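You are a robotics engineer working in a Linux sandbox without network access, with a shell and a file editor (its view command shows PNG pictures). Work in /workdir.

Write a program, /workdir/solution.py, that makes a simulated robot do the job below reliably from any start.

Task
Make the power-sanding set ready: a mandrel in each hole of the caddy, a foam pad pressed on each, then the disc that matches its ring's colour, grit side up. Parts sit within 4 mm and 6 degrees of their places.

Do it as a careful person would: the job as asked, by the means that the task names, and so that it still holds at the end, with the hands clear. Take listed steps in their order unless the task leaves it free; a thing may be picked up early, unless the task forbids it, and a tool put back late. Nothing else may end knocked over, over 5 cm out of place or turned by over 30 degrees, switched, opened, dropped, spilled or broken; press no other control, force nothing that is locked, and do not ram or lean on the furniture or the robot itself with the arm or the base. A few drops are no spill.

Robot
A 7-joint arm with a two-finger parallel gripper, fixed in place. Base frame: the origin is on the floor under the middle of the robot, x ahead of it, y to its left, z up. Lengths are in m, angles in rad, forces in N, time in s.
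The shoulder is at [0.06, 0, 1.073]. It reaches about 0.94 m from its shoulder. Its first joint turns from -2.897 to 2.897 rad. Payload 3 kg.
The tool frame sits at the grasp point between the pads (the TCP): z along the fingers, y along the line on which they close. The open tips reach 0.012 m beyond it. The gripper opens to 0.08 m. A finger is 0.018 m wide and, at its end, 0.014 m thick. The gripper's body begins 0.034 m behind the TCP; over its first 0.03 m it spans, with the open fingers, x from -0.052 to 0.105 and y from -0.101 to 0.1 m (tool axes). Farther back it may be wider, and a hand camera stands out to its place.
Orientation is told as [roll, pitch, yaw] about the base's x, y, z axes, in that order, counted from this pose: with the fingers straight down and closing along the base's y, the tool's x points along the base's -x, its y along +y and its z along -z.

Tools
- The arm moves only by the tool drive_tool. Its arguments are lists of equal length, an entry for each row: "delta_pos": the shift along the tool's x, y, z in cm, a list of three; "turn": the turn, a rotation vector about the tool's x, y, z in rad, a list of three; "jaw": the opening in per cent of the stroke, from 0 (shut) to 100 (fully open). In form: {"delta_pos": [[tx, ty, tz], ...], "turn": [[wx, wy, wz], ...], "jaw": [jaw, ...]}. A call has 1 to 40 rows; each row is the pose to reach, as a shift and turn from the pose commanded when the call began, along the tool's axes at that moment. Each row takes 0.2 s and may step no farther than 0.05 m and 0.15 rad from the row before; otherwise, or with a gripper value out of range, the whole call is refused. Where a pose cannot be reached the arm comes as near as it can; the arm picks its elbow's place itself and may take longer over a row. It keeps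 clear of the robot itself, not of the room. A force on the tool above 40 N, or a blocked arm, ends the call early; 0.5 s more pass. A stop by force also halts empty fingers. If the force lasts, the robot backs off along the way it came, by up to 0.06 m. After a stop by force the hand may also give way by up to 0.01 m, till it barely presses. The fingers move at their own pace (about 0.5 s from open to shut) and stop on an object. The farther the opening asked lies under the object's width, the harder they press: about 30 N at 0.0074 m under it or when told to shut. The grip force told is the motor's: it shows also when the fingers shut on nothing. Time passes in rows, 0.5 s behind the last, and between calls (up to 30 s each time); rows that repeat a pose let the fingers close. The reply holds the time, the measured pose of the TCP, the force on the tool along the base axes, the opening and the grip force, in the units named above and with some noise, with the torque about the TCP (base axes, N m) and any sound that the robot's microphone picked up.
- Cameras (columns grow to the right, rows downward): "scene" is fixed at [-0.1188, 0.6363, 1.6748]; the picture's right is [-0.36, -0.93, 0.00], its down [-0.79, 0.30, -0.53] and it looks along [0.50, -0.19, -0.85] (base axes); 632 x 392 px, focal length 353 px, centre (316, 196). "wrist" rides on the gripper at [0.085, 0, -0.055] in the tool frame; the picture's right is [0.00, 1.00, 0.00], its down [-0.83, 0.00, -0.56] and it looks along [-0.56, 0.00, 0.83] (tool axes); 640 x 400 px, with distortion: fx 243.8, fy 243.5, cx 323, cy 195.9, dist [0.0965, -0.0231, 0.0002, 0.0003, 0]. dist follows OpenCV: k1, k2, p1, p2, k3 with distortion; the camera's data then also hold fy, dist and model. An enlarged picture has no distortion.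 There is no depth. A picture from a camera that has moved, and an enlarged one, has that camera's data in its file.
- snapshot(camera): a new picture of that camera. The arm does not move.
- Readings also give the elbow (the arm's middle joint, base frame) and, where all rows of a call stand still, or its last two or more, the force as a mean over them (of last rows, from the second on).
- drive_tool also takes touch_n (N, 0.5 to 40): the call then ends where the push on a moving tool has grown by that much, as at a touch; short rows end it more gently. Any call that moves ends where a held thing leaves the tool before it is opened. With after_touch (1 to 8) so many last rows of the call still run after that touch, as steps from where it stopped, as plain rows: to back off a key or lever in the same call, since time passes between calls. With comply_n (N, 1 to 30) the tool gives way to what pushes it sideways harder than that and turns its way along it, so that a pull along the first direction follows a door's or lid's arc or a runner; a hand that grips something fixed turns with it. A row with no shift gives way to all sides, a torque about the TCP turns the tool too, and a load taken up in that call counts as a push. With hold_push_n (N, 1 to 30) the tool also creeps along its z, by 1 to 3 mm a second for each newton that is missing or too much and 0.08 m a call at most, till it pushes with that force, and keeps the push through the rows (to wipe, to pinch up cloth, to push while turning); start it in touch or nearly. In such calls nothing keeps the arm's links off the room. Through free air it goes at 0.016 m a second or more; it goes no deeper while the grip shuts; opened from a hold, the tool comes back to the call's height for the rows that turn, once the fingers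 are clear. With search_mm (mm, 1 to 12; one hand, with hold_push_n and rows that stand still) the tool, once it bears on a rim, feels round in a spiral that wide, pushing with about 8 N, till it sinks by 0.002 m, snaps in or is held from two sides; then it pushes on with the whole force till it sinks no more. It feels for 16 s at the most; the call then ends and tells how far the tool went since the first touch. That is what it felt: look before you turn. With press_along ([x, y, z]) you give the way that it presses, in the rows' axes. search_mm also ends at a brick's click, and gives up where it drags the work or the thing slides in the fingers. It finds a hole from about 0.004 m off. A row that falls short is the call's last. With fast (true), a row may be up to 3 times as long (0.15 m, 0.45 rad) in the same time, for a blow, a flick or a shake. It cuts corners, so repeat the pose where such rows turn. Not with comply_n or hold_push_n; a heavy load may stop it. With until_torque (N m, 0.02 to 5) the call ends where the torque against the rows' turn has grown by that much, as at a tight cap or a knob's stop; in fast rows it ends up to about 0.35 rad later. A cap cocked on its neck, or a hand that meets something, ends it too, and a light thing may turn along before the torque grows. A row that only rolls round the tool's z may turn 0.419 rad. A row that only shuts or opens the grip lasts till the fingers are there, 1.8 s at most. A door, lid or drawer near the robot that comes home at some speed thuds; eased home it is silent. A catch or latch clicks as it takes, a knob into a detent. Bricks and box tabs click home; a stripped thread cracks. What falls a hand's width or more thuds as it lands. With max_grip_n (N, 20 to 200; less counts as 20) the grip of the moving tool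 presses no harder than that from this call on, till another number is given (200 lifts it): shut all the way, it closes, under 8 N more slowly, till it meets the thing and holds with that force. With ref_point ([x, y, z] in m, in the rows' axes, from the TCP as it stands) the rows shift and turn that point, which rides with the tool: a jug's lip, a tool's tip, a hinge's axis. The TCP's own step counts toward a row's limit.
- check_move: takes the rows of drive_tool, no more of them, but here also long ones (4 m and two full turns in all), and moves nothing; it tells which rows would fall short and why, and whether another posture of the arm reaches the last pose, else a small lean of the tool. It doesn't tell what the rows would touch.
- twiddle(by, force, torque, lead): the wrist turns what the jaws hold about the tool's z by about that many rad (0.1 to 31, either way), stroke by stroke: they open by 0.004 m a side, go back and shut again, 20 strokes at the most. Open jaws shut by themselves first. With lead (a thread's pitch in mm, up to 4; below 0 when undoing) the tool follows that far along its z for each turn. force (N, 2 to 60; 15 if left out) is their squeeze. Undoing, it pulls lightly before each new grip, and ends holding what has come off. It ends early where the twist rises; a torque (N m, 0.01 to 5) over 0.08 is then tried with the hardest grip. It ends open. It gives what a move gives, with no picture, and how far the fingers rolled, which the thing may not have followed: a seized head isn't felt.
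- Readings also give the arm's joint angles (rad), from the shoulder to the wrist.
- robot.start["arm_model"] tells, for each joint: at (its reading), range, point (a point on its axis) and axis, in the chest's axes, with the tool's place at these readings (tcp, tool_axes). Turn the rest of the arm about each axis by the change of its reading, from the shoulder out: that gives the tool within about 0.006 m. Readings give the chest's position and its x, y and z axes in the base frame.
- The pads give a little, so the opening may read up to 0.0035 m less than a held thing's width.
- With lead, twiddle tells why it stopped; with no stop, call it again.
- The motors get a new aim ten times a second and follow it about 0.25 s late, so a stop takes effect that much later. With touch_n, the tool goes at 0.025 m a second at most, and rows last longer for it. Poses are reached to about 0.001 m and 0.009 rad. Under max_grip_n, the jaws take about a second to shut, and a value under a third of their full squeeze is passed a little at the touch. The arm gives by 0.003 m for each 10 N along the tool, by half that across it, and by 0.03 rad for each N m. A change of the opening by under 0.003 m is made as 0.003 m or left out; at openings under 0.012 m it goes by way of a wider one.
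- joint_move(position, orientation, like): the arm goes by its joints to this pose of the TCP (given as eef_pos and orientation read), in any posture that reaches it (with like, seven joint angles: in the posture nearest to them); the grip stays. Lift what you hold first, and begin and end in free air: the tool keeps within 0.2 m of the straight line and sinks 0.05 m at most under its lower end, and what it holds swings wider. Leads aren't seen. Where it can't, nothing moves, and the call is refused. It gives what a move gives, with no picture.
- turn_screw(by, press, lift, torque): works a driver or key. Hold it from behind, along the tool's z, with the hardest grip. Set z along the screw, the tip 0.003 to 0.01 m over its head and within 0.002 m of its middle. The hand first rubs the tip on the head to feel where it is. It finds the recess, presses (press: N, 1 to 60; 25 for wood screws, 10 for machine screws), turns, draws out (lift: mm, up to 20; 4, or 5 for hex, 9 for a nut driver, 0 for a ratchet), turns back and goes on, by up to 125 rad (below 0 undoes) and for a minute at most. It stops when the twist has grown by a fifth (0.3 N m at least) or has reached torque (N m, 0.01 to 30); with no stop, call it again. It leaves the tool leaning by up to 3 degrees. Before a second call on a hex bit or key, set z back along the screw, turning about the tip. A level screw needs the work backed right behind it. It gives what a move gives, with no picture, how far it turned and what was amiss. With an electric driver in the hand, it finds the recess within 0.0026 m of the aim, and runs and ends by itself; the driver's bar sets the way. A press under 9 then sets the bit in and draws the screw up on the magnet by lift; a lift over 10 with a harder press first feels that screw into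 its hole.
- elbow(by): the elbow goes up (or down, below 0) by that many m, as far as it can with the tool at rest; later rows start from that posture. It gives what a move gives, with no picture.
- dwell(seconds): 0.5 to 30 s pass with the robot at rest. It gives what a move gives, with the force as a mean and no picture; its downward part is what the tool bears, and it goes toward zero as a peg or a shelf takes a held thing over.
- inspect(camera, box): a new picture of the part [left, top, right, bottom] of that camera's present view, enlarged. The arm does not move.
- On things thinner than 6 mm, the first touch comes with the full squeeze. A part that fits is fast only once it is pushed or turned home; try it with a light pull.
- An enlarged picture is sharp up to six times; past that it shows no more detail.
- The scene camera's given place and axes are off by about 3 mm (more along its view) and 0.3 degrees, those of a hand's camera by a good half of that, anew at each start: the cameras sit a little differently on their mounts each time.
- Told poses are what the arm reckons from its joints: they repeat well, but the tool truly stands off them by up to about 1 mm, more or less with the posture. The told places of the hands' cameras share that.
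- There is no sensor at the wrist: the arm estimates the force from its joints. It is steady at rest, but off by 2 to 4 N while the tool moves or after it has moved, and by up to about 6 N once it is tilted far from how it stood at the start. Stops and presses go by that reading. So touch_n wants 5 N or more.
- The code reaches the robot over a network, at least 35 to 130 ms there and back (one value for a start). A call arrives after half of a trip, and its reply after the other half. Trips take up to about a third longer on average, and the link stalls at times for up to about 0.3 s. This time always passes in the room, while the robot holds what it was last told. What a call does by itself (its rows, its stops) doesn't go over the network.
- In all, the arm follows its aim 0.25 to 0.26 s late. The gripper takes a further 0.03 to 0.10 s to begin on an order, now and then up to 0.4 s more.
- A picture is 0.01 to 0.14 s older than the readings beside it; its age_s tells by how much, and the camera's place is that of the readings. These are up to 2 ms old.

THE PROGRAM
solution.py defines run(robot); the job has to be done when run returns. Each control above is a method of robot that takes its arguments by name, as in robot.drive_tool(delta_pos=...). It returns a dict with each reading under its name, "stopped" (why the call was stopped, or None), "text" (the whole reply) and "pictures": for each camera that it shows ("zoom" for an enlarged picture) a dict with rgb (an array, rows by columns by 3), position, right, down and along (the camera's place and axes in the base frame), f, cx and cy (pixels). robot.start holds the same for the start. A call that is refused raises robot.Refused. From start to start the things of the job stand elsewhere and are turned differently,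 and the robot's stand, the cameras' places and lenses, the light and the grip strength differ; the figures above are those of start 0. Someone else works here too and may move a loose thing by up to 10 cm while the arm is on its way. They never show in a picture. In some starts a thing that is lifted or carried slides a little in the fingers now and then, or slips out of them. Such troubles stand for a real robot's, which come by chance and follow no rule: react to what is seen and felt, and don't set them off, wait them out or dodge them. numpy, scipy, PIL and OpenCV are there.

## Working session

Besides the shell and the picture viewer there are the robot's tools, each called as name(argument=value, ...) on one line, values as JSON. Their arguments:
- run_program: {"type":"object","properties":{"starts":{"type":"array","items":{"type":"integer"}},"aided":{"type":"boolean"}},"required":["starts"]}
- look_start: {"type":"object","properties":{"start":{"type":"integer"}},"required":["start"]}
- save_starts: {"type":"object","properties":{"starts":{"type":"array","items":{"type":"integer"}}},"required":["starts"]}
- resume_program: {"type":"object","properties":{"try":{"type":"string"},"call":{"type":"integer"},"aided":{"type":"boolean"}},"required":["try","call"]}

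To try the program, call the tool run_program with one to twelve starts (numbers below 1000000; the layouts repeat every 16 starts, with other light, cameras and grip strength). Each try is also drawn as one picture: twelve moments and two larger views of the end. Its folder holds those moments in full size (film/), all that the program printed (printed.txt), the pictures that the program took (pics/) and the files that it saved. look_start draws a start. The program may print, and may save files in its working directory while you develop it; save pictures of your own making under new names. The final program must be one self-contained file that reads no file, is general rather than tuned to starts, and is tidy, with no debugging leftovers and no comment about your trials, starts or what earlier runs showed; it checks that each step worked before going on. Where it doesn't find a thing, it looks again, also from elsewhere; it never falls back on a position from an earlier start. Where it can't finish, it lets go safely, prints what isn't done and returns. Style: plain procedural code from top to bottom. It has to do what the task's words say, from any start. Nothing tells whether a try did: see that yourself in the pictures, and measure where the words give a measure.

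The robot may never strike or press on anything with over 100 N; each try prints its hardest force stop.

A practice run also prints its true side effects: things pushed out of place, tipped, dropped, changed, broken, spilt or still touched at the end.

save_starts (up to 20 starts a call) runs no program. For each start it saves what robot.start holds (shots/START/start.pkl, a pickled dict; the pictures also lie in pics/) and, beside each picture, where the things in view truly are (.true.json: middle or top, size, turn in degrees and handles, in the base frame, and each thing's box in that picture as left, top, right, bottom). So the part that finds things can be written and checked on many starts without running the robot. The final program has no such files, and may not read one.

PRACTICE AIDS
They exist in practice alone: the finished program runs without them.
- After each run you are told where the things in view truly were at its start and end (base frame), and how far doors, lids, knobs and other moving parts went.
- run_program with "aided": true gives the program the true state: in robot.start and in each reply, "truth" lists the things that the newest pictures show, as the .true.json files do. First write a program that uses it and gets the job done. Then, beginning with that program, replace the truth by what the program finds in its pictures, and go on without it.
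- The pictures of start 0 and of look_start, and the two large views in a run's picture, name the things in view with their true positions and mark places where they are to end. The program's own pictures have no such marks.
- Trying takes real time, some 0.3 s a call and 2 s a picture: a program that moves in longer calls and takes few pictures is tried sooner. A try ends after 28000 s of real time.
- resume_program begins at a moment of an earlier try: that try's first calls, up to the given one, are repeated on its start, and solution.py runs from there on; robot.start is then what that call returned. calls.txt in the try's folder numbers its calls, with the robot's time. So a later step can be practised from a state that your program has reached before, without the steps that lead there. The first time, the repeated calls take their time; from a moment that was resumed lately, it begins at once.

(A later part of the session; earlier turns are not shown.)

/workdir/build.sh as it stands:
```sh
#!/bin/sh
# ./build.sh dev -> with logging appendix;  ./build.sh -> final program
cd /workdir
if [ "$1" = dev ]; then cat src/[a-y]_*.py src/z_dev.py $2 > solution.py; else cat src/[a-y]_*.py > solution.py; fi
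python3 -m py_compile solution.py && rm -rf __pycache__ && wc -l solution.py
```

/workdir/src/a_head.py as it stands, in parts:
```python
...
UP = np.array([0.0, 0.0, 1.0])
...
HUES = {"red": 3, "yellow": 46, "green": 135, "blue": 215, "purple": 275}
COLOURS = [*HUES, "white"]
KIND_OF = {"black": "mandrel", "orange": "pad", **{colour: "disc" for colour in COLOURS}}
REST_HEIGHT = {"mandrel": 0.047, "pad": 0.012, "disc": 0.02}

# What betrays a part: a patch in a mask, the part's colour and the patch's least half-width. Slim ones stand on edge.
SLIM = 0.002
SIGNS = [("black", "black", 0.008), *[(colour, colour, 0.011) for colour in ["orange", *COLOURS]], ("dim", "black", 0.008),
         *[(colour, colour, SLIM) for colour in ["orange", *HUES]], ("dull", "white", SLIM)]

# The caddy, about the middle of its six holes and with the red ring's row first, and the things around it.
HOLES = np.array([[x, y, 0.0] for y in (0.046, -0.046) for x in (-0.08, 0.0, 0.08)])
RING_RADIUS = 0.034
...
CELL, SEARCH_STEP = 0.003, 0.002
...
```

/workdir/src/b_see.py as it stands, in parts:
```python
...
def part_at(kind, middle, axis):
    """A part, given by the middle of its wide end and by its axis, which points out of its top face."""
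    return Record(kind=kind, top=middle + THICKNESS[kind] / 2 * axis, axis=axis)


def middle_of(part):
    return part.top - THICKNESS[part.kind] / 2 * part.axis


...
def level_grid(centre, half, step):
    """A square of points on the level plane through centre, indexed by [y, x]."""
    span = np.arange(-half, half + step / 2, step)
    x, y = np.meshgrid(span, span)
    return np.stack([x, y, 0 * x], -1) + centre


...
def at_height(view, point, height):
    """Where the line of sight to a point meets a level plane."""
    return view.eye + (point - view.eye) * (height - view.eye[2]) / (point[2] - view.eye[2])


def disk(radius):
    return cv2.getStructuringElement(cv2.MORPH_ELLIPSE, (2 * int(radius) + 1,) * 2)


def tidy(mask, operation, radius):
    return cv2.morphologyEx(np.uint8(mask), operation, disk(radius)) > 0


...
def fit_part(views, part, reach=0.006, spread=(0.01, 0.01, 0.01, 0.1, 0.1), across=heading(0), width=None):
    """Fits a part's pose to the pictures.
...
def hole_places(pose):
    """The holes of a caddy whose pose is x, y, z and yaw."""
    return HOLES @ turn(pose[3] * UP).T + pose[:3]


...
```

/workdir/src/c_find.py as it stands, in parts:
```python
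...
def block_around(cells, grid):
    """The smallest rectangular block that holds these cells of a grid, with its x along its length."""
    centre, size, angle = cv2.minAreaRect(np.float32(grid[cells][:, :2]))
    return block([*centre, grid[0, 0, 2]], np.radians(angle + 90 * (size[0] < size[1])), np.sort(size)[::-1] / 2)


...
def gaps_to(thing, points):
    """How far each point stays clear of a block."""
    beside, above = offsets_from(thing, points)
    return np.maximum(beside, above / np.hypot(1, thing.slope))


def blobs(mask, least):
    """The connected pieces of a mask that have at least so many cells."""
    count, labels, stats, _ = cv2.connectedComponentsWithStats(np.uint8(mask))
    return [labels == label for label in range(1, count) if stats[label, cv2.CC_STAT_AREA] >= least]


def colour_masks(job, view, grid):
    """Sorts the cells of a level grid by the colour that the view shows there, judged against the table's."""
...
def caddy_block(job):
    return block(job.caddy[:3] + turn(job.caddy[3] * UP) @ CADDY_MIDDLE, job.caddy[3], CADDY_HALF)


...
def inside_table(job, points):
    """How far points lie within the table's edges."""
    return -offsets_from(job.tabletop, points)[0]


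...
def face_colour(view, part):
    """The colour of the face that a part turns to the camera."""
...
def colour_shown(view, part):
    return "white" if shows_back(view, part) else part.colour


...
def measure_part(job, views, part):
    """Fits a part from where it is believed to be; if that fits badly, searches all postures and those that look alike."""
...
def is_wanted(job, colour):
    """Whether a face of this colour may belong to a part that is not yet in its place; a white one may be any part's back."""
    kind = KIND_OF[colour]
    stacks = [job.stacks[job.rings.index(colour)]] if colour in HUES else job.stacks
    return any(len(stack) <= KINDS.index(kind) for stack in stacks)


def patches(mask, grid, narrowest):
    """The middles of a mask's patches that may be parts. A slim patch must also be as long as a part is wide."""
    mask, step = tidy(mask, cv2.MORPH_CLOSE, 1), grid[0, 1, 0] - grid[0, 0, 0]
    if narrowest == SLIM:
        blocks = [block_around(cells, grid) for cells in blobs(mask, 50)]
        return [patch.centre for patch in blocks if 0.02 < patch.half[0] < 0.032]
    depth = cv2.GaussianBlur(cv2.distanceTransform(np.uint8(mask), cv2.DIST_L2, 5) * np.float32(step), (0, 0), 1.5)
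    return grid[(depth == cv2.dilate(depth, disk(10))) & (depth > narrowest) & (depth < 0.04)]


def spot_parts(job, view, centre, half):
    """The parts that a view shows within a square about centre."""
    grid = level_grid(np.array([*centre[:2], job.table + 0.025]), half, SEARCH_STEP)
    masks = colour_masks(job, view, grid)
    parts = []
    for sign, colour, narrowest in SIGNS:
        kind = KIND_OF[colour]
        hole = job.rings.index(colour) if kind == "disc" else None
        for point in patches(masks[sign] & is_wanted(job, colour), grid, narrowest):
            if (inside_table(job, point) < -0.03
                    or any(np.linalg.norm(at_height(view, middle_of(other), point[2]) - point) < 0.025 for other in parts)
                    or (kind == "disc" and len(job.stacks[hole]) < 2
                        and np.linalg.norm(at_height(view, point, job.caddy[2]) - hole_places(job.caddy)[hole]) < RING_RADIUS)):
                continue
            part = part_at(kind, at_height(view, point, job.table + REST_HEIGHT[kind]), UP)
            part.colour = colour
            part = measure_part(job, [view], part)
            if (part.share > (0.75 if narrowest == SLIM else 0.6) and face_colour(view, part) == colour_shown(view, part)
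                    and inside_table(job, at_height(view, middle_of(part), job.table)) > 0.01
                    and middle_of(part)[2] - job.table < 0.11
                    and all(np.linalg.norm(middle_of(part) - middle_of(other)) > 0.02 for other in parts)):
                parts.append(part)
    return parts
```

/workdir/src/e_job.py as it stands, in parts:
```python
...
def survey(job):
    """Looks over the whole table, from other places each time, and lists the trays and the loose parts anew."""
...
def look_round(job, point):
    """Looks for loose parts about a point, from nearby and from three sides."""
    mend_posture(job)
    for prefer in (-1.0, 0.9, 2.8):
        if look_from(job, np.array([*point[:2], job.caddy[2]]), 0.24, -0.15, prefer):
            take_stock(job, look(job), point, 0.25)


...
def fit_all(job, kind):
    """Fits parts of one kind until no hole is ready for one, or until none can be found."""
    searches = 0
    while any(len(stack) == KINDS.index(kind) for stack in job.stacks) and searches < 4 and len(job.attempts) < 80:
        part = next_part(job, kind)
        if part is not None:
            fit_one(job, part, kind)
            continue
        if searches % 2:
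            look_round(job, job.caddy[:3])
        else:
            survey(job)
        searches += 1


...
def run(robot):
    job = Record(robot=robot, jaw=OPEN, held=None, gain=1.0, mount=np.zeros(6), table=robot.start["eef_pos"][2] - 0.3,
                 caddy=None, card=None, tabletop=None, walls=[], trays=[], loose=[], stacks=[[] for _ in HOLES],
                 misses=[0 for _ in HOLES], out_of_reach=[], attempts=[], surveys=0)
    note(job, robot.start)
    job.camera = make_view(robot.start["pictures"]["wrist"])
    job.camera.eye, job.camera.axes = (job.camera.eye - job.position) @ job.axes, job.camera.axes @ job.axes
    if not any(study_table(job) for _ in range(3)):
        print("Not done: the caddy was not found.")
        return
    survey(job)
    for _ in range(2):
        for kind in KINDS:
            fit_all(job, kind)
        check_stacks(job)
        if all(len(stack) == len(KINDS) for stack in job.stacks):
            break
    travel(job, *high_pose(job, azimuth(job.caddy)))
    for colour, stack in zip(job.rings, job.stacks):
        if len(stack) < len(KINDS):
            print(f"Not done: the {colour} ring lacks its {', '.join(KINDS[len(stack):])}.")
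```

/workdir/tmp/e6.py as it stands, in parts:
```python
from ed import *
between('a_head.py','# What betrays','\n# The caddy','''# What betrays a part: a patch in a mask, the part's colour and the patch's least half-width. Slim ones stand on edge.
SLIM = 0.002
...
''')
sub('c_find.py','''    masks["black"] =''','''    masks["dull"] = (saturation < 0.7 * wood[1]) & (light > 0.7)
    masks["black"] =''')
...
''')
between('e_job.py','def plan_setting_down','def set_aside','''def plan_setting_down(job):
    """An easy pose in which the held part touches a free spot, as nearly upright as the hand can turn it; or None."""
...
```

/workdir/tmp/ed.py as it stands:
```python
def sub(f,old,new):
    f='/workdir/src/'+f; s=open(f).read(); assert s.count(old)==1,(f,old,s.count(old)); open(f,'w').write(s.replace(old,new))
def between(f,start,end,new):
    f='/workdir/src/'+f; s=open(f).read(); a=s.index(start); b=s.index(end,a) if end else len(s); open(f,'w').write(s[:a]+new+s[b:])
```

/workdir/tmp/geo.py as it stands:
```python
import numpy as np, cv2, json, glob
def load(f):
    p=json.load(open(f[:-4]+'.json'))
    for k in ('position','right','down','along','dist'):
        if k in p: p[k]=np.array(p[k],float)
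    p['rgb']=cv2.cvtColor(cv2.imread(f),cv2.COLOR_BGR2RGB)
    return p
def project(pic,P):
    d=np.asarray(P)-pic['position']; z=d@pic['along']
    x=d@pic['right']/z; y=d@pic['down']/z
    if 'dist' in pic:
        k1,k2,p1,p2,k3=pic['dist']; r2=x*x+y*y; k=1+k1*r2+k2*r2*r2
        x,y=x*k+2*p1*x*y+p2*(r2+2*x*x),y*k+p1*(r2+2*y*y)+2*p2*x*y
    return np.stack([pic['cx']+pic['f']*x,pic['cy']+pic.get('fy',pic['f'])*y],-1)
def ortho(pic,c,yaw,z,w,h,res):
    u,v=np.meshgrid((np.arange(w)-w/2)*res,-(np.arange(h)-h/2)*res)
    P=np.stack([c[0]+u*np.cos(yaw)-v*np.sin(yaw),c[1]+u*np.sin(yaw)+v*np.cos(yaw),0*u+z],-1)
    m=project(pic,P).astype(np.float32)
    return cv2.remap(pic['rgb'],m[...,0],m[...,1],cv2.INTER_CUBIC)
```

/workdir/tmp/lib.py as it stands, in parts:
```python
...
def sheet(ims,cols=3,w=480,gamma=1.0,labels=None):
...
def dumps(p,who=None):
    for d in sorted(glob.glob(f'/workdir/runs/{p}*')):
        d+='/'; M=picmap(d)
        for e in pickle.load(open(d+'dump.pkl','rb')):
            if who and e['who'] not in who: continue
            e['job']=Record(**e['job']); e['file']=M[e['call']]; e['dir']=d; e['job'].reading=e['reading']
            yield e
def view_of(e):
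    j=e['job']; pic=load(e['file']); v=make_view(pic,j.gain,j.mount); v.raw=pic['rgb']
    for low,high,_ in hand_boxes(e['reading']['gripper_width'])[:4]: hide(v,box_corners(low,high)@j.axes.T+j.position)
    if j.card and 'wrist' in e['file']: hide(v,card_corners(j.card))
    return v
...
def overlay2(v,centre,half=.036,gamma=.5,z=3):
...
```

```bash
cd /workdir && cat src/z_dev.py; cat tmp/t12.py; cat tmp/t22.py; cat tmp/t21.py; cat tmp/lib.py; cat tmp/sum.sh
```

```text
# ---- development log (not part of the final program)
import json as _json, time as _time, traceback as _tb
_DROP = {}; _rng = np.random.default_rng()
_T = []; _LOG = []; _J = [None]; _N = [0]
def _log(*a): _LOG.append('[%d] ' % _N[0] + ' '.join(str(x) for x in a))
def _f(v, k=1e3): return np.round(np.array(v) * k, 1).tolist()
def _tilt(a): return round(np.degrees(angle_between(a, UP)), 1)
_TR = {'mandrel': 'sanding mandrel', 'pad': 'foam pad', 'disc': 'abrasive disc'}
def _true(kind, top, axis):
    mid = top - axis * (0.0235 if kind == 'mandrel' else THICKNESS[kind] / 2)
    T = [t for t in _T if t['name'] == _TR[kind]]
    if not T: return ''
    t = min(T, key=lambda t: np.linalg.norm(mid - t['centre']))
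    if np.linalg.norm(mid - t['centre']) > 0.03: return ''
    return 'ERR %s truetilt %s' % (_f(mid - t['centre']), t['tilt'])
class _Robot:
    def __init__(s, r): s._r = r; s.start = r.start; s.Refused = r.Refused
    def __getattr__(s, name):
        def call(**k):
            _N[0] += 1
            if name == 'drive_tool' and _DROP and _J[0].held and is_holding(_J[0]) and len(k) == 3:
                way = np.linalg.norm(np.diff([[0, 0, 0]] + k['delta_pos'], axis=0), axis=1) / 100
                hits = np.flatnonzero(_rng.random(len(way)) < _DROP.get(_J[0].held.kind, 0) * (way + 0.004) * (way > 0.001))
                if len(hits):
                    n = hits[0]
                    k = dict(delta_pos=k['delta_pos'][:n + 1] + [k['delta_pos'][n]] * 3, turn=k['turn'][:n + 1] + [k['turn'][n]] * 3, jaw=k['jaw'][:n] + [68 if _J[0].held.kind != 'disc' else 70] * 4)
                    r = s._r.drive_tool(**k); r['stopped'] = 'INJECTED DROP of %s' % _J[0].held.colour
                    _log('  STOP', r['stopped'], r['eef_pos'], r.get('heard'))
                    return r
            try: r = getattr(s._r, name)(**k)
            except s.Refused as e:
                _log('  REFUSED FAILED', name, str(e)[:100]); raise
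            if name == 'check_move':
                if 'would fall short' in r: _log('  check_move', len(k['jaw']), r['text'][17:40], r['text'][r['text'].index('('):][:110])
                return r
            if name == 'joint_move': _log('  JOINT_MOVE', r['joint angles'])
            if r.get('truth'): _T[:] = r['truth']
            extra = {q: r[q] for q in r if 'sound' in q or 'hear' in q}
            if r.get('stopped') or extra: _log('  STOP', name, (r['stopped'] or '')[:110], extra, r.get('eef_pos'), r.get('gripper_width'))
            return r
        return call
def _wrap(name, show):
    f = globals()[name]
    def g(*a, **k):
        r = f(*a, **k); m = show(r, *a, **k)
        if m: _log(name, m)
        return r
    globals()[name] = g
_last = [None]
_fp = fit_part
_nf = [0]; _best = [0]
def fit_part(*a, **k):
    r = _fp(*a, **k); _last[0] = r; _nf[0] += 1; _best[0] = max(_best[0], r.share); return r
_wrap('note', lambda r, job, reply: _J.__setitem__(0, job))
_wrap('study_table', lambda r, job: 'FAILED' if not r else 'caddy %s %s card %s' % (_f(job.caddy), ''.join(c[0] for c in job.rings), bool(job.card)))
_wrap('plan_grasp', lambda r, job, p: '%s %s at %s tilt %s -> ' % (p.kind, p.colour, _f(p.top), _tilt(p.axis)) + ('None' if r is None else 'lean %.0f yaw %.0f gap %.1f stretch %.3f cost %.2f' % (np.degrees(np.arctan2(-r.grip.axis[0], -r.grip.axis[2])), np.degrees(coordinates(r.position, r.axes)[6] - azimuth(r.position)), r.gap * 1e3, stretch_of(r.position, r.axes), r.cost)))
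_wrap('measure_part', lambda r, *a: _last.__setitem__(0, r))
_hsv = [None]
_wrap('median_colour', lambda r, *a: _hsv.__setitem__(0, np.round(r, 2).tolist()))
_wrap('remeasure', lambda r, job, p, v: '  %s %s %d views share %.2f at %s tilt %s %s' % (r, p.colour, len(v), _last[0].share, _f(p.top), _tilt(p.axis), _true(p.kind, p.top, p.axis)))
_wrap('identify', lambda r, job, p: '%s %s at %s tilt %s %s' % (p.kind, p.colour, _f(p.top), _tilt(p.axis), _true(p.kind, p.top, p.axis)))
_wrap('grasp_holds', lambda r, *a: None if r else '  no')
_wrap('reach_for', lambda r, job, p, v: '  %s share %.2f q %s' % (r is not None, _last[0].share, _f(job.reading['joint angles'], 1)))
_wrap('measure_held', lambda r, job: '  %s%s share %.2f top %s axis %s w %.1f f %.0f %s' % (r, ' MULTI' if _nf[0] > 3 else '', _best[0], _f(job.held.top), _f(job.held.axis[:2], 57.3), job.reading['gripper_width'] * 1e3, job.reading['gripper_force'], _true(job.held.kind, job.position + job.axes @ job.held.top, job.axes @ job.held.axis)))
_wrap('measure_seat', lambda r, job, h: '  hole %d %s' % (h, None if r is None else _f(r - seat_of(job, h))))
_aim = [None]
_wrap('measure_seat', lambda r, job, h: _aim.__setitem__(0, r))
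def _bias(r, job, h, p):
    if _aim[0] is None or _last[0].share < .6: return None
    y = unit(job.axes[:, 1] * [1, 1, 0]); x = np.cross(UP, y); d = _last[0].top - _aim[0]; e = _aim[0] - top_at(hole_places(job.caddy)[h], p.kind); _aim[0] = None
    return 'BIAS %s %.2f %.2f %.2f aim %.2f %.2f %.2f lean %.0f' % (p.kind, 1e3 * d @ x, 1e3 * d @ y, 1e3 * d[2], 1e3 * e @ x, 1e3 * e @ y, 1e3 * e[2], np.degrees(np.arcsin(job.axes[2, 0])))
_wrap('is_seated', _bias)
_wrap('lower_mandrel', lambda r, job, p, a: '  %s off %s' % (r, _f(job.position - p)))
_wrap('lower_flat', lambda r, job, p, a, t: '  off %s' % _f(job.position - p))
_wrap('is_seated', lambda r, job, h, p: '  %s hole %d share %.2f off %s tilt %s %s' % (r, h, _last[0].share, _f(_last[0].top - top_at(hole_places(job.caddy)[h], p.kind)), _tilt(_last[0].axis), _true(p.kind, _last[0].top, _last[0].axis)))
_wrap('press', lambda r, job, h: '  %s' % r)
_wrap('travel', lambda r, job, p, a, g=None: None if r else 'FAILED to %s at %s q %s' % (_f(p), _f(job.position), _f(job.reading['joint angles'], 1)))
_wrap('survey', lambda r, job: 'loose %s stacks %s trays %d' % ([sum(p.kind == k for p in job.loose) for k in KINDS], [len(s) for s in job.stacks], len(job.trays)))
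_wrap('look_round', lambda r, job, p: 'loose %s' % [sum(p.kind == k for p in job.loose) for k in KINDS])
_cs = [None]
_wrap('fit_caddy', lambda r, *a: _cs.__setitem__(0, r))
_wrap('follow_caddy', lambda r, job, v: '  %s share %.2f moved %.1f' % (r, _cs[0][1], 1e3 * np.linalg.norm(hole_places(_cs[0][0]) - hole_places(job.caddy), axis=1).max()) + (' NOW %s' % _f(job.caddy) if _cs[0][0] is job.caddy else ''))
_wrap('set_aside', lambda r, job: 'at %s' % _f(job.position))
_wrap('seat', lambda r, job: None if r is not None else 'FAILED holding %s at %s' % (is_holding(job), _f(job.position)))
_wrap('mend_posture', lambda r, job: None)
_wrap('stay', lambda r, job, rows=3, **k: k and '  %s F %s z %.4f' % (list(k), _f(r, 1), job.position[2]))
import pickle as _pk, copy as _cp
_DUMP = []
_lk = look
def look(job, *a, **k):
    v = _lk(job, *a, **k); _nf[0] = 0; _best[0] = 0
    _DUMP.append(_cp.deepcopy(dict(call=_N[0], who=_tb.extract_stack()[-2].name, truth=list(_T), reading={q: job.reading[q] for q in ('gripper_width', 'gripper_force')},
                      job={q: x for q, x in vars(job).items() if q not in ('robot', 'reading', 'camera')})))
    return v
_run = run
def run(robot):
    t0 = _time.process_time()
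    try:
        _run(_Robot(robot))
    except Exception:
        _log(_tb.format_exc()); print(_tb.format_exc()[-600:])
    finally:
        _log('stacks', [len(s) for s in _J[0].stacks])
        _log('end: clock', _J[0].reading['clock'], 'cpu %.0f' % (_time.process_time() - t0))
        if _T: _log('RESULT', _judge())
        open('log.txt', 'w').write('\n'.join(_LOG) + '\n')
        _pk.dump(_DUMP, open('dump.pkl', 'wb'))
def _judge():
    out = []; job = _J[0]
    lists = [e['truth'] for e in _DUMP[::-1][:14]]
    c = [t for T in lists for t in T if t['name'] == 'mandrel caddy'][0]; y = np.radians(c['yaw'])
    worst = 0; tilt = 0
    for place in hole_places(np.array([*(np.array(c['centre']) + 0.008 * heading(y + np.pi / 2)), y])):
        row = ''
        for kind, z in zip(KINDS, (0.776, 0.805, 0.8135)):
            near = [t for T in lists for t in T if t['name'] == _TR[kind] and np.linalg.norm(np.array(t['centre'])[:2] - place[:2]) < 0.02]
            if not near: row += '?'; continue
            e = np.linalg.norm(np.array(near[0]['centre']) - [*place[:2], z]); worst = max(worst, e); tilt = max(tilt, near[0]['tilt'])
            row += str(min(9, int(round(e * 1e3))))
        out.append(row)
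    return '%s worst %.1f mm %d deg' % (' '.join(out), worst * 1e3, tilt)
from lib import *
from multiprocessing import Pool
cv2.setNumThreads(1)
TR={'mandrel': 'sanding mandrel', 'pad': 'foam pad', 'disc': 'abrasive disc'}
def one(d):
    E=list(dumps(os.path.basename(d))); E=[e for e in E if e['dir']==d+'/']
    k=[i for i,e in enumerate(E) if e['who']=='fit_one'][0]
    job=E[k]['job']; T=[]
    for e in E[:k]:
        for t in e['truth']:
            if not any(np.linalg.norm(np.array(t['centre'])-u['centre'])<.005 for u in T): T.append(t)
    if not hasattr(job,'tabletop'): job.tabletop=find_table(job,[view_of(e) for e in E[k-5:k]])
    job.loose=[]; t0=time.process_time(); out=[]
    for e in E[k-5:k]: v=view_of(e); take_stock(job,v,v.eye,.4)
    errs=[]
    for name in TR.values():
        n=sum(t['name']==name for t in T)
        for p in sorted([p for p in job.loose if TR[p.kind]==name and min(np.linalg.norm((p.top-t['centre'])[:2]) for t in T if t['name']==name)>.06],key=lambda p:-p.share)[:6-n]: p.extra=1
    cen=lambda p:p.top-p.axis*(.0235 if p.kind=='mandrel' else THICKNESS[p.kind]/2)
    for p in job.loose:
        t=min([t for t in T if t['name']==TR[p.kind]],key=lambda t:np.linalg.norm(cen(p)-t['centre'])); e=np.linalg.norm(cen(p)-t['centre']); tl=np.degrees(angle_between(p.axis,UP))
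        if hasattr(p,'extra') and p.share>.75 and tl<20: continue
        if e>0.02: out.append('F %s %s t%.0f s%.2f e%.0f in%.0f'%(p.colour,np.int32(middle_of(p)*1e3),tl,p.share,e*1e3,1e3*min(gaps_to(b,part_points(p)).min() for b in [caddy_block(job),*job.trays])))
        else: errs.append((e*1e3,abs(tl-t['tilt'])))
    for t in T:
        L=[p for p in job.loose if TR[p.kind]==t['name']]
        if t['name'] in TR.values() and min([np.linalg.norm(cen(p)-t['centre']) for p in L]+[1])>0.02: out.append('MISSED %s %s %s'%(t['name'],t['centre'],t['tilt']))
    return '%s n=%d t=%.0f max %s med %s %s'%(d[-12:],len(T),time.process_time()-t0,np.max(errs,0).round(),np.median(errs,0).round(),'; '.join(out))
D=[d for p in sys.argv[1:] for d in sorted(glob.glob('/workdir/runs/%s*'%p)) if not d.endswith('024_start5')]
for r in Pool(os.cpu_count()).map(one,D): print(r)
from lib import *
ims=[];labs=[]
p=np.array(eval(sys.argv[2])); lo,hi=int(sys.argv[3]),int(sys.argv[4]); colour=sys.argv[5]
for e in dumps(sys.argv[1]):
    if not lo<=e['call']<=hi or 'wrist' not in e['file'] or e['who'] not in ('fit_one','overview','look_round'): continue
    j=e['job']; v=view_of(e)
    if np.linalg.norm((v.eye-p)[:2])>.4 or not is_clear(v,project(v,p)[None,None])[0,0]: continue
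    found=[q for q in spot_parts(j,v,p,.08) if np.linalg.norm(middle_of(q)-p)<.06]
    step=.002; grid=level_grid(np.array([*at_height(v,p,j.table+.025)]),.03,step); M=colour_masks(j,v,grid)
    depth=[cv2.GaussianBlur(cv2.distanceTransform(np.uint8(tidy(M[c],cv2.MORPH_CLOSE,1)),cv2.DIST_L2,5)*step,(0,0),1.5).max() for c in (colour,'dim')]
    q=part_at(KIND_OF[colour],p,UP); q.colour=colour; f=measure_part(j,[v],q)
    print(e['call'],e['who'],'dist %.2f depth %s'%(np.linalg.norm(v.eye-p),np.round(np.array(depth)*1e3)),[(q.colour,round(float(q.share),2),round(np.degrees(angle_between(q.axis,UP)))) for q in found],'direct %.2f raw %.2f tilt %.0f err %s'%(f.share,fit_part([v],f).share,np.degrees(angle_between(f.axis,UP)),np.round(1e3*(middle_of(f)-p))),face_colour(v,f),median_colour(v,middle_of(f)+.016*spokes(f.axis,24)))
    c=np.int32(project(v,p)); r=int(.08*v.focal[0]/((p-v.eye)@v.axes[2])); im=cv2.copyMakeBorder(v.raw,r,r,r,r,0)
    ims.append(cv2.resize(im[c[1]:c[1]+2*r,c[0]:c[0]+2*r],(260,260),interpolation=cv2.INTER_CUBIC)); labs.append(e['call'])
sheet(ims,6,260,.7,labs)
from lib import *
ims=[];labs=[]
for run,pts in (('042_start212',[(.141,.612,.765),(.646,.396,.765)]),('042_start209',[(.721,-.102,.765),(.066,.676,.765)])):
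  for e in dumps(run,['look_round','overview']):
    if not 280<e['call']<500: continue
    j=e['job']; v=view_of(e)
    for p in np.array(pts):
        if np.linalg.norm((v.eye-p)[:2])>.3 or not is_clear(v,project(v,p)[None,None])[0,0]: continue
        found=[q for q in spot_parts(j,v,p,.06) if np.linalg.norm(middle_of(q)-p)<.04]
        step=.002; grid=level_grid(np.array([*p[:2],j.table+.025]),.05,step); m=colour_masks(j,v,grid)['orange']
        depth=cv2.GaussianBlur(cv2.distanceTransform(np.uint8(tidy(m,cv2.MORPH_CLOSE,1)),cv2.DIST_L2,5)*step,(0,0),1.5).max()
        q=part_at('pad',at_height(v,p,j.table+.012),UP); q.colour='orange'; f=measure_part(j,[v],q)
        print(run[-3:],e['call'],'dist %.2f depth %.1f'%(np.linalg.norm(v.eye-p),depth*1e3),[(q.colour,round(q.share,2),round(np.degrees(angle_between(q.axis,UP)))) for q in found],'direct %.2f tilt %.0f err %.0f'%(f.share,np.degrees(angle_between(f.axis,UP)),1e3*np.linalg.norm(middle_of(f)-p)),face_colour(v,f))
        c=np.int32(project(v,p)); r=int(.05*v.focal[0]/((p-v.eye)@v.axes[2])); im=cv2.copyMakeBorder(v.raw,r,r,r,r,0)
        ims.append(cv2.resize(im[c[1]:c[1]+2*r,c[0]:c[0]+2*r],(200,200),interpolation=cv2.INTER_CUBIC)); labs.append(e['call'])
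sheet(ims,8,200,.7,labs)
import sys,glob,json,pickle,time
exec(''.join(open(f).read() for f in sorted(glob.glob('/workdir/src/[a-y]_*.py'))))
from geo import load
def truths():
    for f in sorted(glob.glob('/workdir/runs/00[89]_*/truth.json'),key=lambda f:int(f.split('start')[1].split('/')[0])):
        yield f[:-10],json.load(open(f))['things']
def true_pose(T):
    c=[t for t in T if t['name']=='mandrel caddy'][0]; y=np.radians(c['yaw'])
    return np.array([*(np.array(c['centre'])+0.008*heading(y+np.pi/2)+[0,0,.018]),y])
np.set_printoptions(precision=2,suppress=True,linewidth=170)
import os
def rundir(p): return sorted(glob.glob(f'/workdir/runs/{p}*'))[-1]+'/'
def picmap(d):
    calls=[int(l.split()[0]) for l in open(d+'calls.txt') if l.split()[-1] in('snapshot','inspect')]
    fs=sorted([f for f in glob.glob(d+'pics/*.png') if not os.path.basename(f).startswith('000_')],key=lambda f:int(os.path.basename(f).split('_')[0]))
    if len(fs)<len(calls)-5:
        n=int(open(d+'log.txt').read().split('\n')[-2].split(']')[0][1:]); last=int(open(d+'calls.txt').read().split('\n')[-2].split()[0]); calls=[c-(last-n) for c in calls[-len(fs):]]
    return dict(zip(calls,fs))
def sheet(ims,cols=3,w=480,gamma=1.0,labels=None):
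    ims=[cv2.resize(i,(w,int(w*i.shape[0]/i.shape[1])),interpolation=cv2.INTER_AREA) for i in ims]
    if labels:
        for i,l in zip(ims,labels): cv2.putText(i,str(l),(3,15),0,0.5,(255,255,0),1)
    while len(ims)%cols: ims.append(ims[0]*0)
    rows=[]
    for k in range(0,len(ims),cols):
        h=max(i.shape[0] for i in ims[k:k+cols]); rows.append(np.hstack([cv2.copyMakeBorder(i,0,h-i.shape[0],0,0,0) for i in ims[k:k+cols]]))
    cv2.imwrite('/workdir/tmp/a.png',(255*(np.vstack(rows)[...,::-1]/255)**gamma).astype(np.uint8))
def dumps(p,who=None):
    for d in sorted(glob.glob(f'/workdir/runs/{p}*')):
        d+='/'; M=picmap(d)
        for e in pickle.load(open(d+'dump.pkl','rb')):
            if who and e['who'] not in who: continue
            e['job']=Record(**e['job']); e['file']=M[e['call']]; e['dir']=d; e['job'].reading=e['reading']
            yield e
def view_of(e):
    j=e['job']; pic=load(e['file']); v=make_view(pic,j.gain,j.mount); v.raw=pic['rgb']
    for low,high,_ in hand_boxes(e['reading']['gripper_width'])[:4]: hide(v,box_corners(low,high)@j.axes.T+j.position)
    if j.card and 'wrist' in e['file']: hide(v,card_corners(j.card))
    return v
def dots(v,P,W,im,col=(0,255,0),r=14):
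    for p,w in zip(project(v,P),W):
        if w>0: cv2.circle(im,tuple(np.int32(np.clip(p,-999,3000)*16)),r,col,-1,cv2.LINE_AA,4)
_fe=fit_edges; LAST={}
def fit_edges(views,model,*a):
    r=_fe(views,model,*a); LAST.update(model=model,values=r[0]); return r
def overlay(v,gamma=.6):
    im=(255*(v.raw/255)**gamma).astype(np.uint8); P,D,W=LAST['model'](LAST['values'],v); dots(v,P,W,im); return im
def overlay2(v,centre,half=.036,gamma=.5,z=3):
    P,D,W=LAST['model'](LAST['values'],v); px=project(v,P); n=unit(project(v,P+1e-4*D)-px)[:,::-1]*[1,-1]
    size=v.focal[0]/np.linalg.norm(v.eye-centre); gap,con=nearest_edges(v,px,n,max(2,.0004*size))
    ok=np.clip((con-.02)/.04,0,1)*np.clip(2-np.abs(gap)/max(.8,.0002*size),0,1)
    im=cv2.resize((255*(v.raw/255)**gamma).astype(np.uint8),None,fx=z,fy=z,interpolation=cv2.INTER_CUBIC)
    for p,w,o in zip(px,W,ok):
        if w>0: cv2.circle(im,tuple(np.int32(np.clip(p*z+(z-1)/2,-999,9000))),2 if w>.5 else 1,(0,255,0) if o>.5 else (255,0,0),-1)
    c=np.int32(project(v,centre)*z); r=int(half*size*z); im=cv2.copyMakeBorder(im,r,r,r,r,0)
    return im[c[1]:c[1]+2*r,c[0]:c[0]+2*r].copy()
#!/bin/sh
# sum.sh RUN : one line of results and the notable events of each try
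for d in $(ls -d /workdir/runs/$1* | sort -t t -k3 -n); do
 echo "== $(basename $d) $(grep -h 'RESULT\|end:\|^\[[0-9]*] stacks' $d/log.txt | cut -d' ' -f2- | tr '\n' ' ') multi $(grep -c MULTI $d/log.txt) search $(grep -c search_mm $d/log.txt) replans $(grep -c 'grasp_holds' $d/log.txt)"
 grep -h "FAILED\|False\|JOINT\|heard\|set_aside\|None$\|NOW\|Error\|check_move\|STOP" $d/log.txt | grep -v "changed by as much\|it sank and bears\|travel FAILED\|seat FAILED holding False\|measure_held   False" | sed "s/the commanded pose[^{]*//; s/drive_tool stopped in//; s/   */ /g" | cut -c1-${2:-150} | head -${3:-12}
done
```

```bash
cd /workdir/tmp && cat ed.py && cat > e7.py <<'EOF'
from ed import *
between('a_head.py', '# What betrays a part', '\n# The caddy, about', '''# What betrays a part: a patch in a mask, the part's colour and the patch's least half-width. Slim ones stand on edge.
SLIM = 0.004
SIGNS = [("black", "black", 0.008), *[(colour, colour, 0.011) for colour in ["orange", *COLOURS]],
         ("dim", "black", 0.008), ("orange", "orange", 0.0035)]
FAINT_SIGNS = [*[(colour, colour, 0.001) for colour in HUES], ("dull", "white", 0.001)]
''')
between('c_find.py', 'def patches(', 'def spot_parts(', '''def patches(mask, grid, narrowest):
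    """The middles of a mask's patches that may be parts. A slim patch must also be as long as a part is wide."""
    mask = tidy(mask, cv2.MORPH_CLOSE, 1)
    depth = cv2.GaussianBlur(cv2.distanceTransform(np.uint8(mask), cv2.DIST_L2, 5), (0, 0), 1.5) * SEARCH_STEP
    if narrowest < SLIM:
        blocks = [block_around(cells, grid) for cells in blobs(mask, 50) if depth[cells].max() > narrowest]
        return [patch.centre for patch in blocks if 0.02 < patch.half[0] < 0.032]
    return grid[(depth == cv2.dilate(depth, disk(10))) & (depth > narrowest) & (depth < 0.04)]


''')
sub('c_find.py', 'for sign, colour, narrowest in SIGNS:', 'for sign, colour, narrowest in SIGNS + FAINT_SIGNS * (job.sought == "disc"):')
sub('c_find.py', '(0.75 if narrowest == SLIM else 0.6)', '(0.75 if narrowest < SLIM else 0.6)')
sub('e_job.py', '''        if searches % 2:
            look_round(job, job.caddy[:3])
        else:
            survey(job)
        searches += 1
''', '''        job.sought = kind
        if searches % 2:
            look_round(job, job.caddy[:3])
        else:
            survey(job)
        job.sought, searches = None, searches + 1
''')
sub('e_job.py', 'attempts=[], surveys=0)', 'attempts=[], surveys=0, sought=None)')
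EOF
python3 e7.py && sed -i "s/e\['job'\].reading=e\['reading'\]/e['job'].reading=e['reading']; e['job'].sought=getattr(e['job'],'sought',os.environ.get('SOUGHT'))/" lib.py && grep -n "def between" -A6 ed.py; git -C /workdir status 2>/dev/null | head -1; sed -n 28,40p ../src/a_head.py; time python3 t12.py 035 034 042 | cut -c1-250
```

```text
def sub(f,old,new):
    f='/workdir/src/'+f; s=open(f).read(); assert s.count(old)==1,(f,old,s.count(old)); open(f,'w').write(s.replace(old,new))
def between(f,start,end,new):
    f='/workdir/src/'+f; s=open(f).read(); a=s.index(start); b=s.index(end,a) if end else len(s); open(f,'w').write(s[:a]+new+s[b:])
3:def between(f,start,end,new):
4-    f='/workdir/src/'+f; s=open(f).read(); a=s.index(start); b=s.index(end,a) if end else len(s); open(f,'w').write(s[:a]+new+s[b:])
COLOURS = [*HUES, "white"]
KIND_OF = {"black": "mandrel", "orange": "pad", **{colour: "disc" for colour in COLOURS}}
REST_HEIGHT = {"mandrel": 0.047, "pad": 0.012, "disc": 0.02}

# What betrays a part: a patch in a mask, the part's colour and the patch's least half-width. Slim ones stand on edge.
SLIM = 0.004
SIGNS = [("black", "black", 0.008), *[(colour, colour, 0.011) for colour in ["orange", *COLOURS]],
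         ("dim", "black", 0.008), ("orange", "orange", 0.0035)]
FAINT_SIGNS = [*[(colour, colour, 0.001) for colour in HUES], ("dull", "white", 0.001)]

# The caddy, about the middle of its six holes and with the red ring's row first, and the things around it.
HOLES = np.array([[x, y, 0.0] for y in (0.046, -0.046) for x in (-0.08, 0.0, 0.08)])
RING_RADIUS = 0.034
035_start208 n=18 t=12 max [ 7. 11.] med [3. 2.] MISSED sanding mandrel [0.397, 0.824, 0.763] 0
035_start209 n=16 t=19 max [13. 22.] med [3. 2.] 
035_start210 n=16 t=15 max [10. 17.] med [5. 3.] F orange [804   3 750] t11 s0.92 e93 in9; F orange [643 392 765] t69 s0.93 e196 in-12
035_start211 n=16 t=20 max [11. 12.] med [3. 2.] F orange [431 347 800] t114 s0.92 e126 in5
035_start212 n=16 t=12 max [ 9. 17.] med [6. 3.] 
035_start213 n=16 t=18 max [11. 14.] med [4. 3.] 
035_start214 n=16 t=15 max [11.  5.] med [3. 2.] 
035_start215 n=16 t=20 max [17. 32.] med [4. 3.] F black [323 784 771] t43 s0.88 e210 in92
035_start216 n=16 t=15 max [ 9. 16.] med [4. 3.] 
035_start217 n=16 t=13 max [16. 34.] med [5. 3.] 
035_start218 n=16 t=21 max [ 8. 11.] med [2. 3.] F black [232 720 775] t35 s0.83 e22 in5; MISSED sanding mandrel [0.229, 0.713, 0.772] 0
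035_start219 n=16 t=35 max [13. 47.] med [2. 1.] F black [279 861 777] t33 s0.80 e197 in107
s/034_start1 n=16 t=31 max [14. 34.] med [4. 3.] 
s/034_start2 n=17 t=16 max [16. 20.] med [4. 3.] 
s/034_start3 n=18 t=17 max [10. 12.] med [4. 3.] 
s/034_start5 n=16 t=17 max [8. 6.] med [5. 2.] F black [238 576 811] t3 s0.75 e21 in21; MISSED sanding mandrel [0.239, 0.577, 0.772] 0
s/034_start6 n=16 t=16 max [9. 5.] med [4. 2.] F black [159 860 777] t51 s0.89 e22 in40; MISSED sanding mandrel [0.16, 0.854, 0.763] 0
s/034_start9 n=17 t=16 max [17. 34.] med [5. 3.] MISSED sanding mandrel [0.228, 0.682, 0.757] 67
042_start209 n=16 t=19 max [12. 22.] med [4. 3.] 
042_start212 n=16 t=12 max [13. 27.] med [6. 4.] 
042_start215 n=16 t=20 max [ 7. 18.] med [4. 2.] 
real	3m30.859s
user	6m25.818s
sys	0m0.669s
```

```bash
cd /workdir/tmp && cat t26.py; cat > t27.py <<'EOF'
from lib import *
ims=[];labs=[]
for run,p in (('035_start210',(.643,.392,.765)),('035_start211',(.431,.347,.8)),('035_start210',(.804,.003,.75))):
    p=np.array(p)
    E=list(dumps(run)); k=[i for i,e in enumerate(E) if e['who']=='fit_one'][0]; job=E[k]['job']; job.loose=[]
    for e in E[k-5:k]:
        v=view_of(e)
        for q in spot_parts(job,v,p,.1):
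            if np.linalg.norm(middle_of(q)-p)<.02 and q.colour=='orange':
                grid=level_grid(np.array([*at_height(v,p,job.table+.025)]),.06,.002); m=tidy(colour_masks(job,v,grid)['orange'],cv2.MORPH_CLOSE,1)
                d=cv2.GaussianBlur(cv2.distanceTransform(np.uint8(m), cv2.DIST_L2, 5), (0, 0), 1.5)*2
                print(run,e['call'],q.share,[(c.sum(),d[c].max(),block_around(c,grid).half*1e3) for c in blobs(m,30)])
                f=fit_part([v],q); ims.append(overlay2(v,middle_of(f),.06,.7,6)); ims.append(cv2.cvtColor(np.uint8(m)*255,cv2.COLOR_GRAY2RGB)); labs+=[run[-3:],'']
sheet(ims,4,300,1,labs)
EOF
python3 t27.py
```

```text
from lib import *
import pickle
s=pickle.load(open(glob.glob('/workdir/shots/*/start.pkl')[0],'rb'))
def cam(j):
    k=Record(); note(k,s); c=make_view(s['pictures']['wrist']); c.eye,c.axes=(c.eye-k.position)@k.axes,c.axes@k.axes; j.camera=c
for run in ('043_start209','043_start212','043_start215','043_start213'):
  L=open(rundir(run)+'log.txt').read().split('\n'); ends=[(int(l[1:l.index(']')]),l) for l in L if 'set_aside' in l]
  E=list(dumps(run,['measure_held','fit_one']))
  for n,l in ends:
    e=[e for e in E if e['call']<n][-1]; j=e['job']
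    if not j.held or 'FLIPPED' in ''.join(x for x in L if x.startswith(tuple('[%d]'%k for k in range(n,n+12)))): continue
    t=time.time(); p=plan_setting_down(j)
    print(run[-3:],l,'cost %.2f lean %.0f out %.2f stretch %.2f yaw %.0f'%(p.cost,np.degrees(np.arcsin(p.axes[2,0])),p.axes[:,2]@heading(azimuth(p.position)),stretch_of(p.position,p.axes),np.degrees(coordinates(p.position,p.axes)[6]-azimuth(p.position))),'JM' if any('JOINT' in x for x in L if x.startswith(tuple('[%d]'%k for k in range(n,n+8)))) else '', '%.1fs'%(time.time()-t))
e=[e for e in dumps('043_start209') if e['call']==522][0]; j=e['job']; cam(j); pt=np.array([.7074,-.1139,.7425])
ray=np.array([-np.sin(.42),0,np.cos(.42)])
for lean in (.4,.1,.7,-.2):
    g=leaning(j.camera.eye+.14*ray,lean); p=best_pose(j,g,pt,UP,j.jaw,obstacles(j)); print(lean,p and (p.gap,p.cost,p.position))
print([(np.round(middle_of(p),3),p.colour,round(p.share,2)) for p in j.loose], vars(j.tabletop))Traceback (most recent call last):
  File "/workdir/tmp/t27.py", line 8, in <module>
    for q in spot_parts(job,v,p,.1):
             ~~~~~~~~~~^^^^^^^^^^^^
  File "<string>", line 688, in spot_parts
  File "<string>", line 594, in inside_table
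AttributeError: 'types.SimpleNamespace' object has no attribute 'tabletop'
```

View /workdir/tmp/a.png

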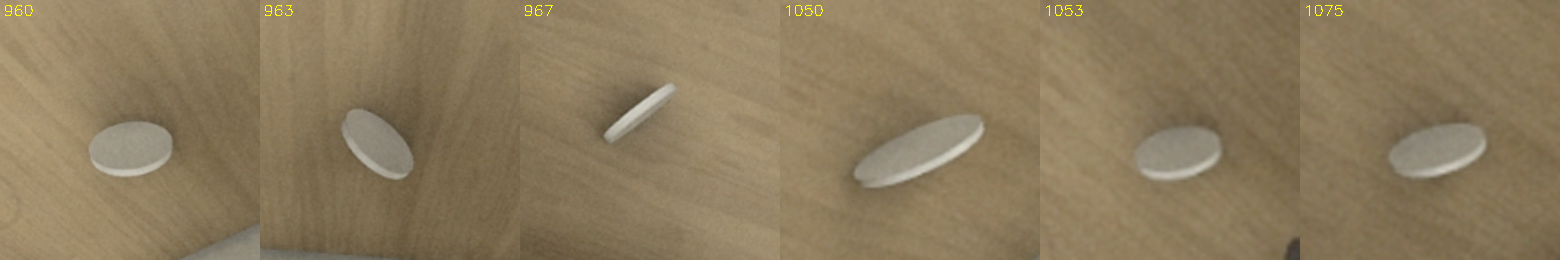

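```bash
cd /workdir/tmp && sed -i "s/job.loose=\[\]$/job.loose=[]; job.tabletop=find_table(job,[view_of(e) for e in E[k-5:k]])/" t27.py && python3 t27.py
```

```text
035_start210 39 0.9283737274282272 [(np.int64(142), np.float32(3.5242434), array([31.82,  4.95]))]
035_start210 27 0.8785811085178793 [(np.int64(68), np.float32(8.500633), array([13.,  6.])), (np.int64(580), np.float32(22.08807), array([28.28, 24.04]))]
035_start210 39 0.9172857118747533 [(np.int64(86), np.float32(9.800514), array([16.,  6.])), (np.int64(526), np.float32(21.912382), array([25.46, 24.04]))]
```

View /workdir/tmp/a.png

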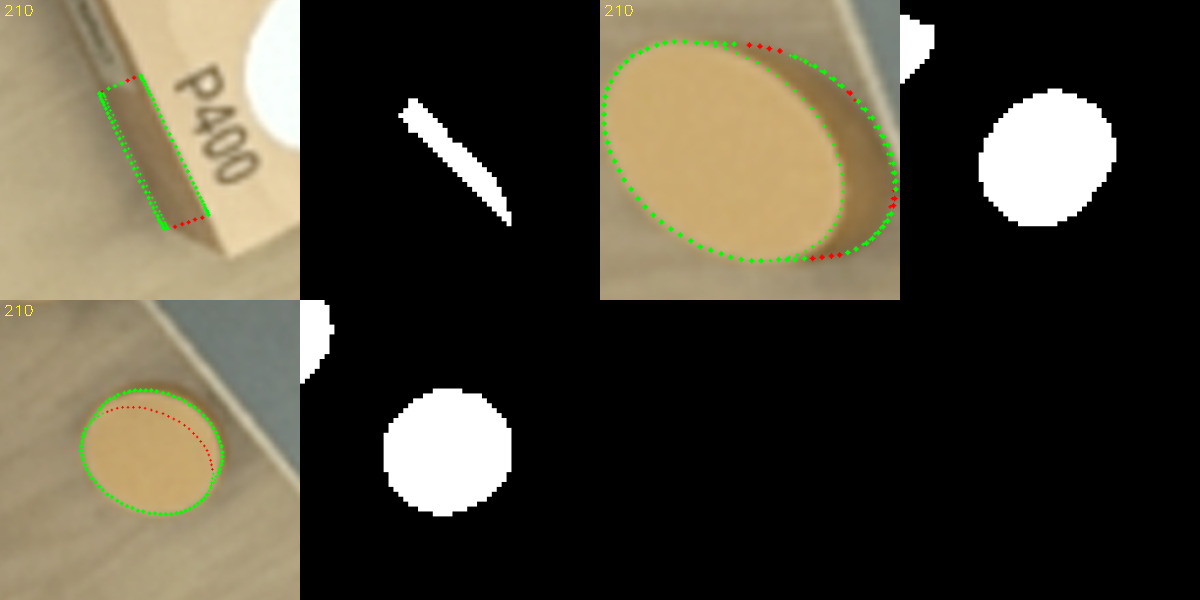

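```bash
cd /workdir/tmp && cat > e8.py <<'EOF'
from ed import *
between('c_find.py', 'def spot_parts(', None, '''def is_ring(job, view, point, colour):
    """Whether what a view shows at a point is the ring of this colour, with no disc on it yet."""
    hole = job.rings.index(colour) if colour in job.rings else None
    return (hole is not None and len(job.stacks[hole]) < 2
            and np.linalg.norm(at_height(view, point, job.caddy[2]) - hole_places(job.caddy)[hole]) < RING_RADIUS)


def spot_parts(job, view, centre, half):
    """The parts that a view shows within a square about centre."""
    grid = level_grid(np.array([*centre[:2], job.table + 0.025]), half, SEARCH_STEP)
    masks = colour_masks(job, view, grid)
    parts = []
    for sign, colour, narrowest in SIGNS + FAINT_SIGNS * (job.sought == "disc"):
        kind, slim = KIND_OF[colour], narrowest < SLIM
        for point in patches(masks[sign] & is_wanted(job, colour), grid, narrowest):
            taken = any(np.linalg.norm(at_height(view, middle_of(other), point[2]) - point) < 0.025 for other in parts)
            if (taken or inside_table(job, point) < -0.03 or is_ring(job, view, point, colour)
                    or (slim and gaps_to(caddy_block(job), point) < 0.02)):
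                continue
            part = part_at(kind, at_height(view, point, job.table + REST_HEIGHT[kind]), UP)
            part.colour = colour
            part = measure_part(job, [view], part)
            if (part.share > (0.75 if slim else 0.6) and face_colour(view, part) == colour_shown(view, part)
                    and inside_table(job, at_height(view, middle_of(part), job.table)) > 0.01
                    and middle_of(part)[2] - job.table < 0.11
                    and all(np.linalg.norm(middle_of(part) - middle_of(other)) > 0.02 for other in parts)):
                parts.append(part)
    return parts
''')
EOF
python3 e8.py && python3 t12.py 035_start210 035_start211 | cut -c1-250; python3 t21.py | cut -c1-120;  SOUGHT=disc python3 t22.py 043_start215 "[0.0,.70,.766]" 958 1090 white | cut -c1-130
```

```text
035_start210 n=16 t=13 max [10. 17.] med [5. 3.] 
035_start211 n=16 t=18 max [11. 12.] med [3. 2.] 
212 289 dist 0.25 depth 8.8 [('orange', np.float64(0.93), 57)] direct 0.93 tilt 57 err 2 orange
212 292 dist 0.25 depth 4.5 [('orange', np.float64(0.86), 91)] direct 0.87 tilt 89 err 1 orange
212 295 dist 0.25 depth 4.1 [('orange', np.float64(0.81), 99)] direct 0.79 tilt 96 err 2 orange
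212 300 dist 0.25 depth 9.1 [('orange', np.float64(0.93), 92)] direct 0.93 tilt 92 err 1 orange
212 304 dist 0.25 depth 4.1 [('orange', np.float64(0.8), 74)] direct 0.70 tilt 81 err 3 orange
212 307 dist 0.25 depth 4.3 [('orange', np.float64(0.76), 86)] direct 0.76 tilt 83 err 3 orange
212 473 dist 0.50 depth 5.4 [] direct 0.72 tilt 83 err 3 orange
212 476 dist 0.50 depth 15.8 [('orange', np.float64(0.89), 90)] direct 0.89 tilt 90 err 1 orange
212 479 dist 0.47 depth 5.0 [('orange', np.float64(0.85), 94)] direct 0.86 tilt 86 err 0 orange
212 482 dist 0.48 depth 2.8 [] direct 0.54 tilt 69 err 8 orange
209 297 dist 0.25 depth 10.4 [('orange', np.float64(0.96), 88)] direct 0.96 tilt 88 err 2 orange
209 300 dist 0.25 depth 10.7 [('orange', np.float64(0.96), 88)] direct 0.96 tilt 88 err 2 orange
209 303 dist 0.25 depth 4.7 [('orange', np.float64(0.95), 90)] direct 0.96 tilt 90 err 2 orange
209 307 dist 0.25 depth 4.8 [('orange', np.float64(0.87), 84)] direct 0.86 tilt 84 err 2 orange
209 311 dist 0.25 depth 4.5 [('orange', np.float64(0.89), 91)] direct 0.89 tilt 91 err 5 orange
209 314 dist 0.25 depth 4.0 [('orange', np.float64(0.94), 88)] direct 0.95 tilt 88 err 2 orange
209 457 dist 0.49 depth 13.1 [('orange', np.float64(0.91), 92)] direct 0.91 tilt 92 err 2 orange
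209 463 dist 0.49 depth 23.9 [] direct 0.87 tilt 93 err 8 orange
960 look_round dist 0.25 depth [2. 0.] [('white', 0.98, 91)] direct 0.98 raw 0.98 tilt 90 err [-1. 12. -1.] white [35.18  0.13  0.
963 look_round dist 0.25 depth [4. 0.] [('white', 0.96, 89)] direct 0.96 raw 0.96 tilt 89 err [-2. 12. -1.] white [35.    0.13  0.
967 look_round dist 0.25 depth [2. 0.] [] direct 0.75 raw 0.74 tilt 91 err [-5. 12. -1.] white [42.13  0.04  0.61]
1050 overview dist 0.54 depth [6. 0.] [('white', 0.93, 88)] direct 0.98 raw 0.93 tilt 88 err [-3. 12. -1.] white [35.73  0.14  0.4
1053 overview dist 0.50 depth [4. 0.] [('white', 0.97, 90)] direct 0.97 raw 0.97 tilt 90 err [-1. 11.  3.] white [34.46  0.15  0.4
1075 overview dist 0.50 depth [3. 0.] [('white', 0.97, 90)] direct 0.97 raw 0.96 tilt 89 err [-2. 12.  1.] white [37.94  0.13  0.4
```

```bash
cd /workdir && ./build.sh dev && cp -r src tmp/src_046
```

```text
1741 solution.py
```

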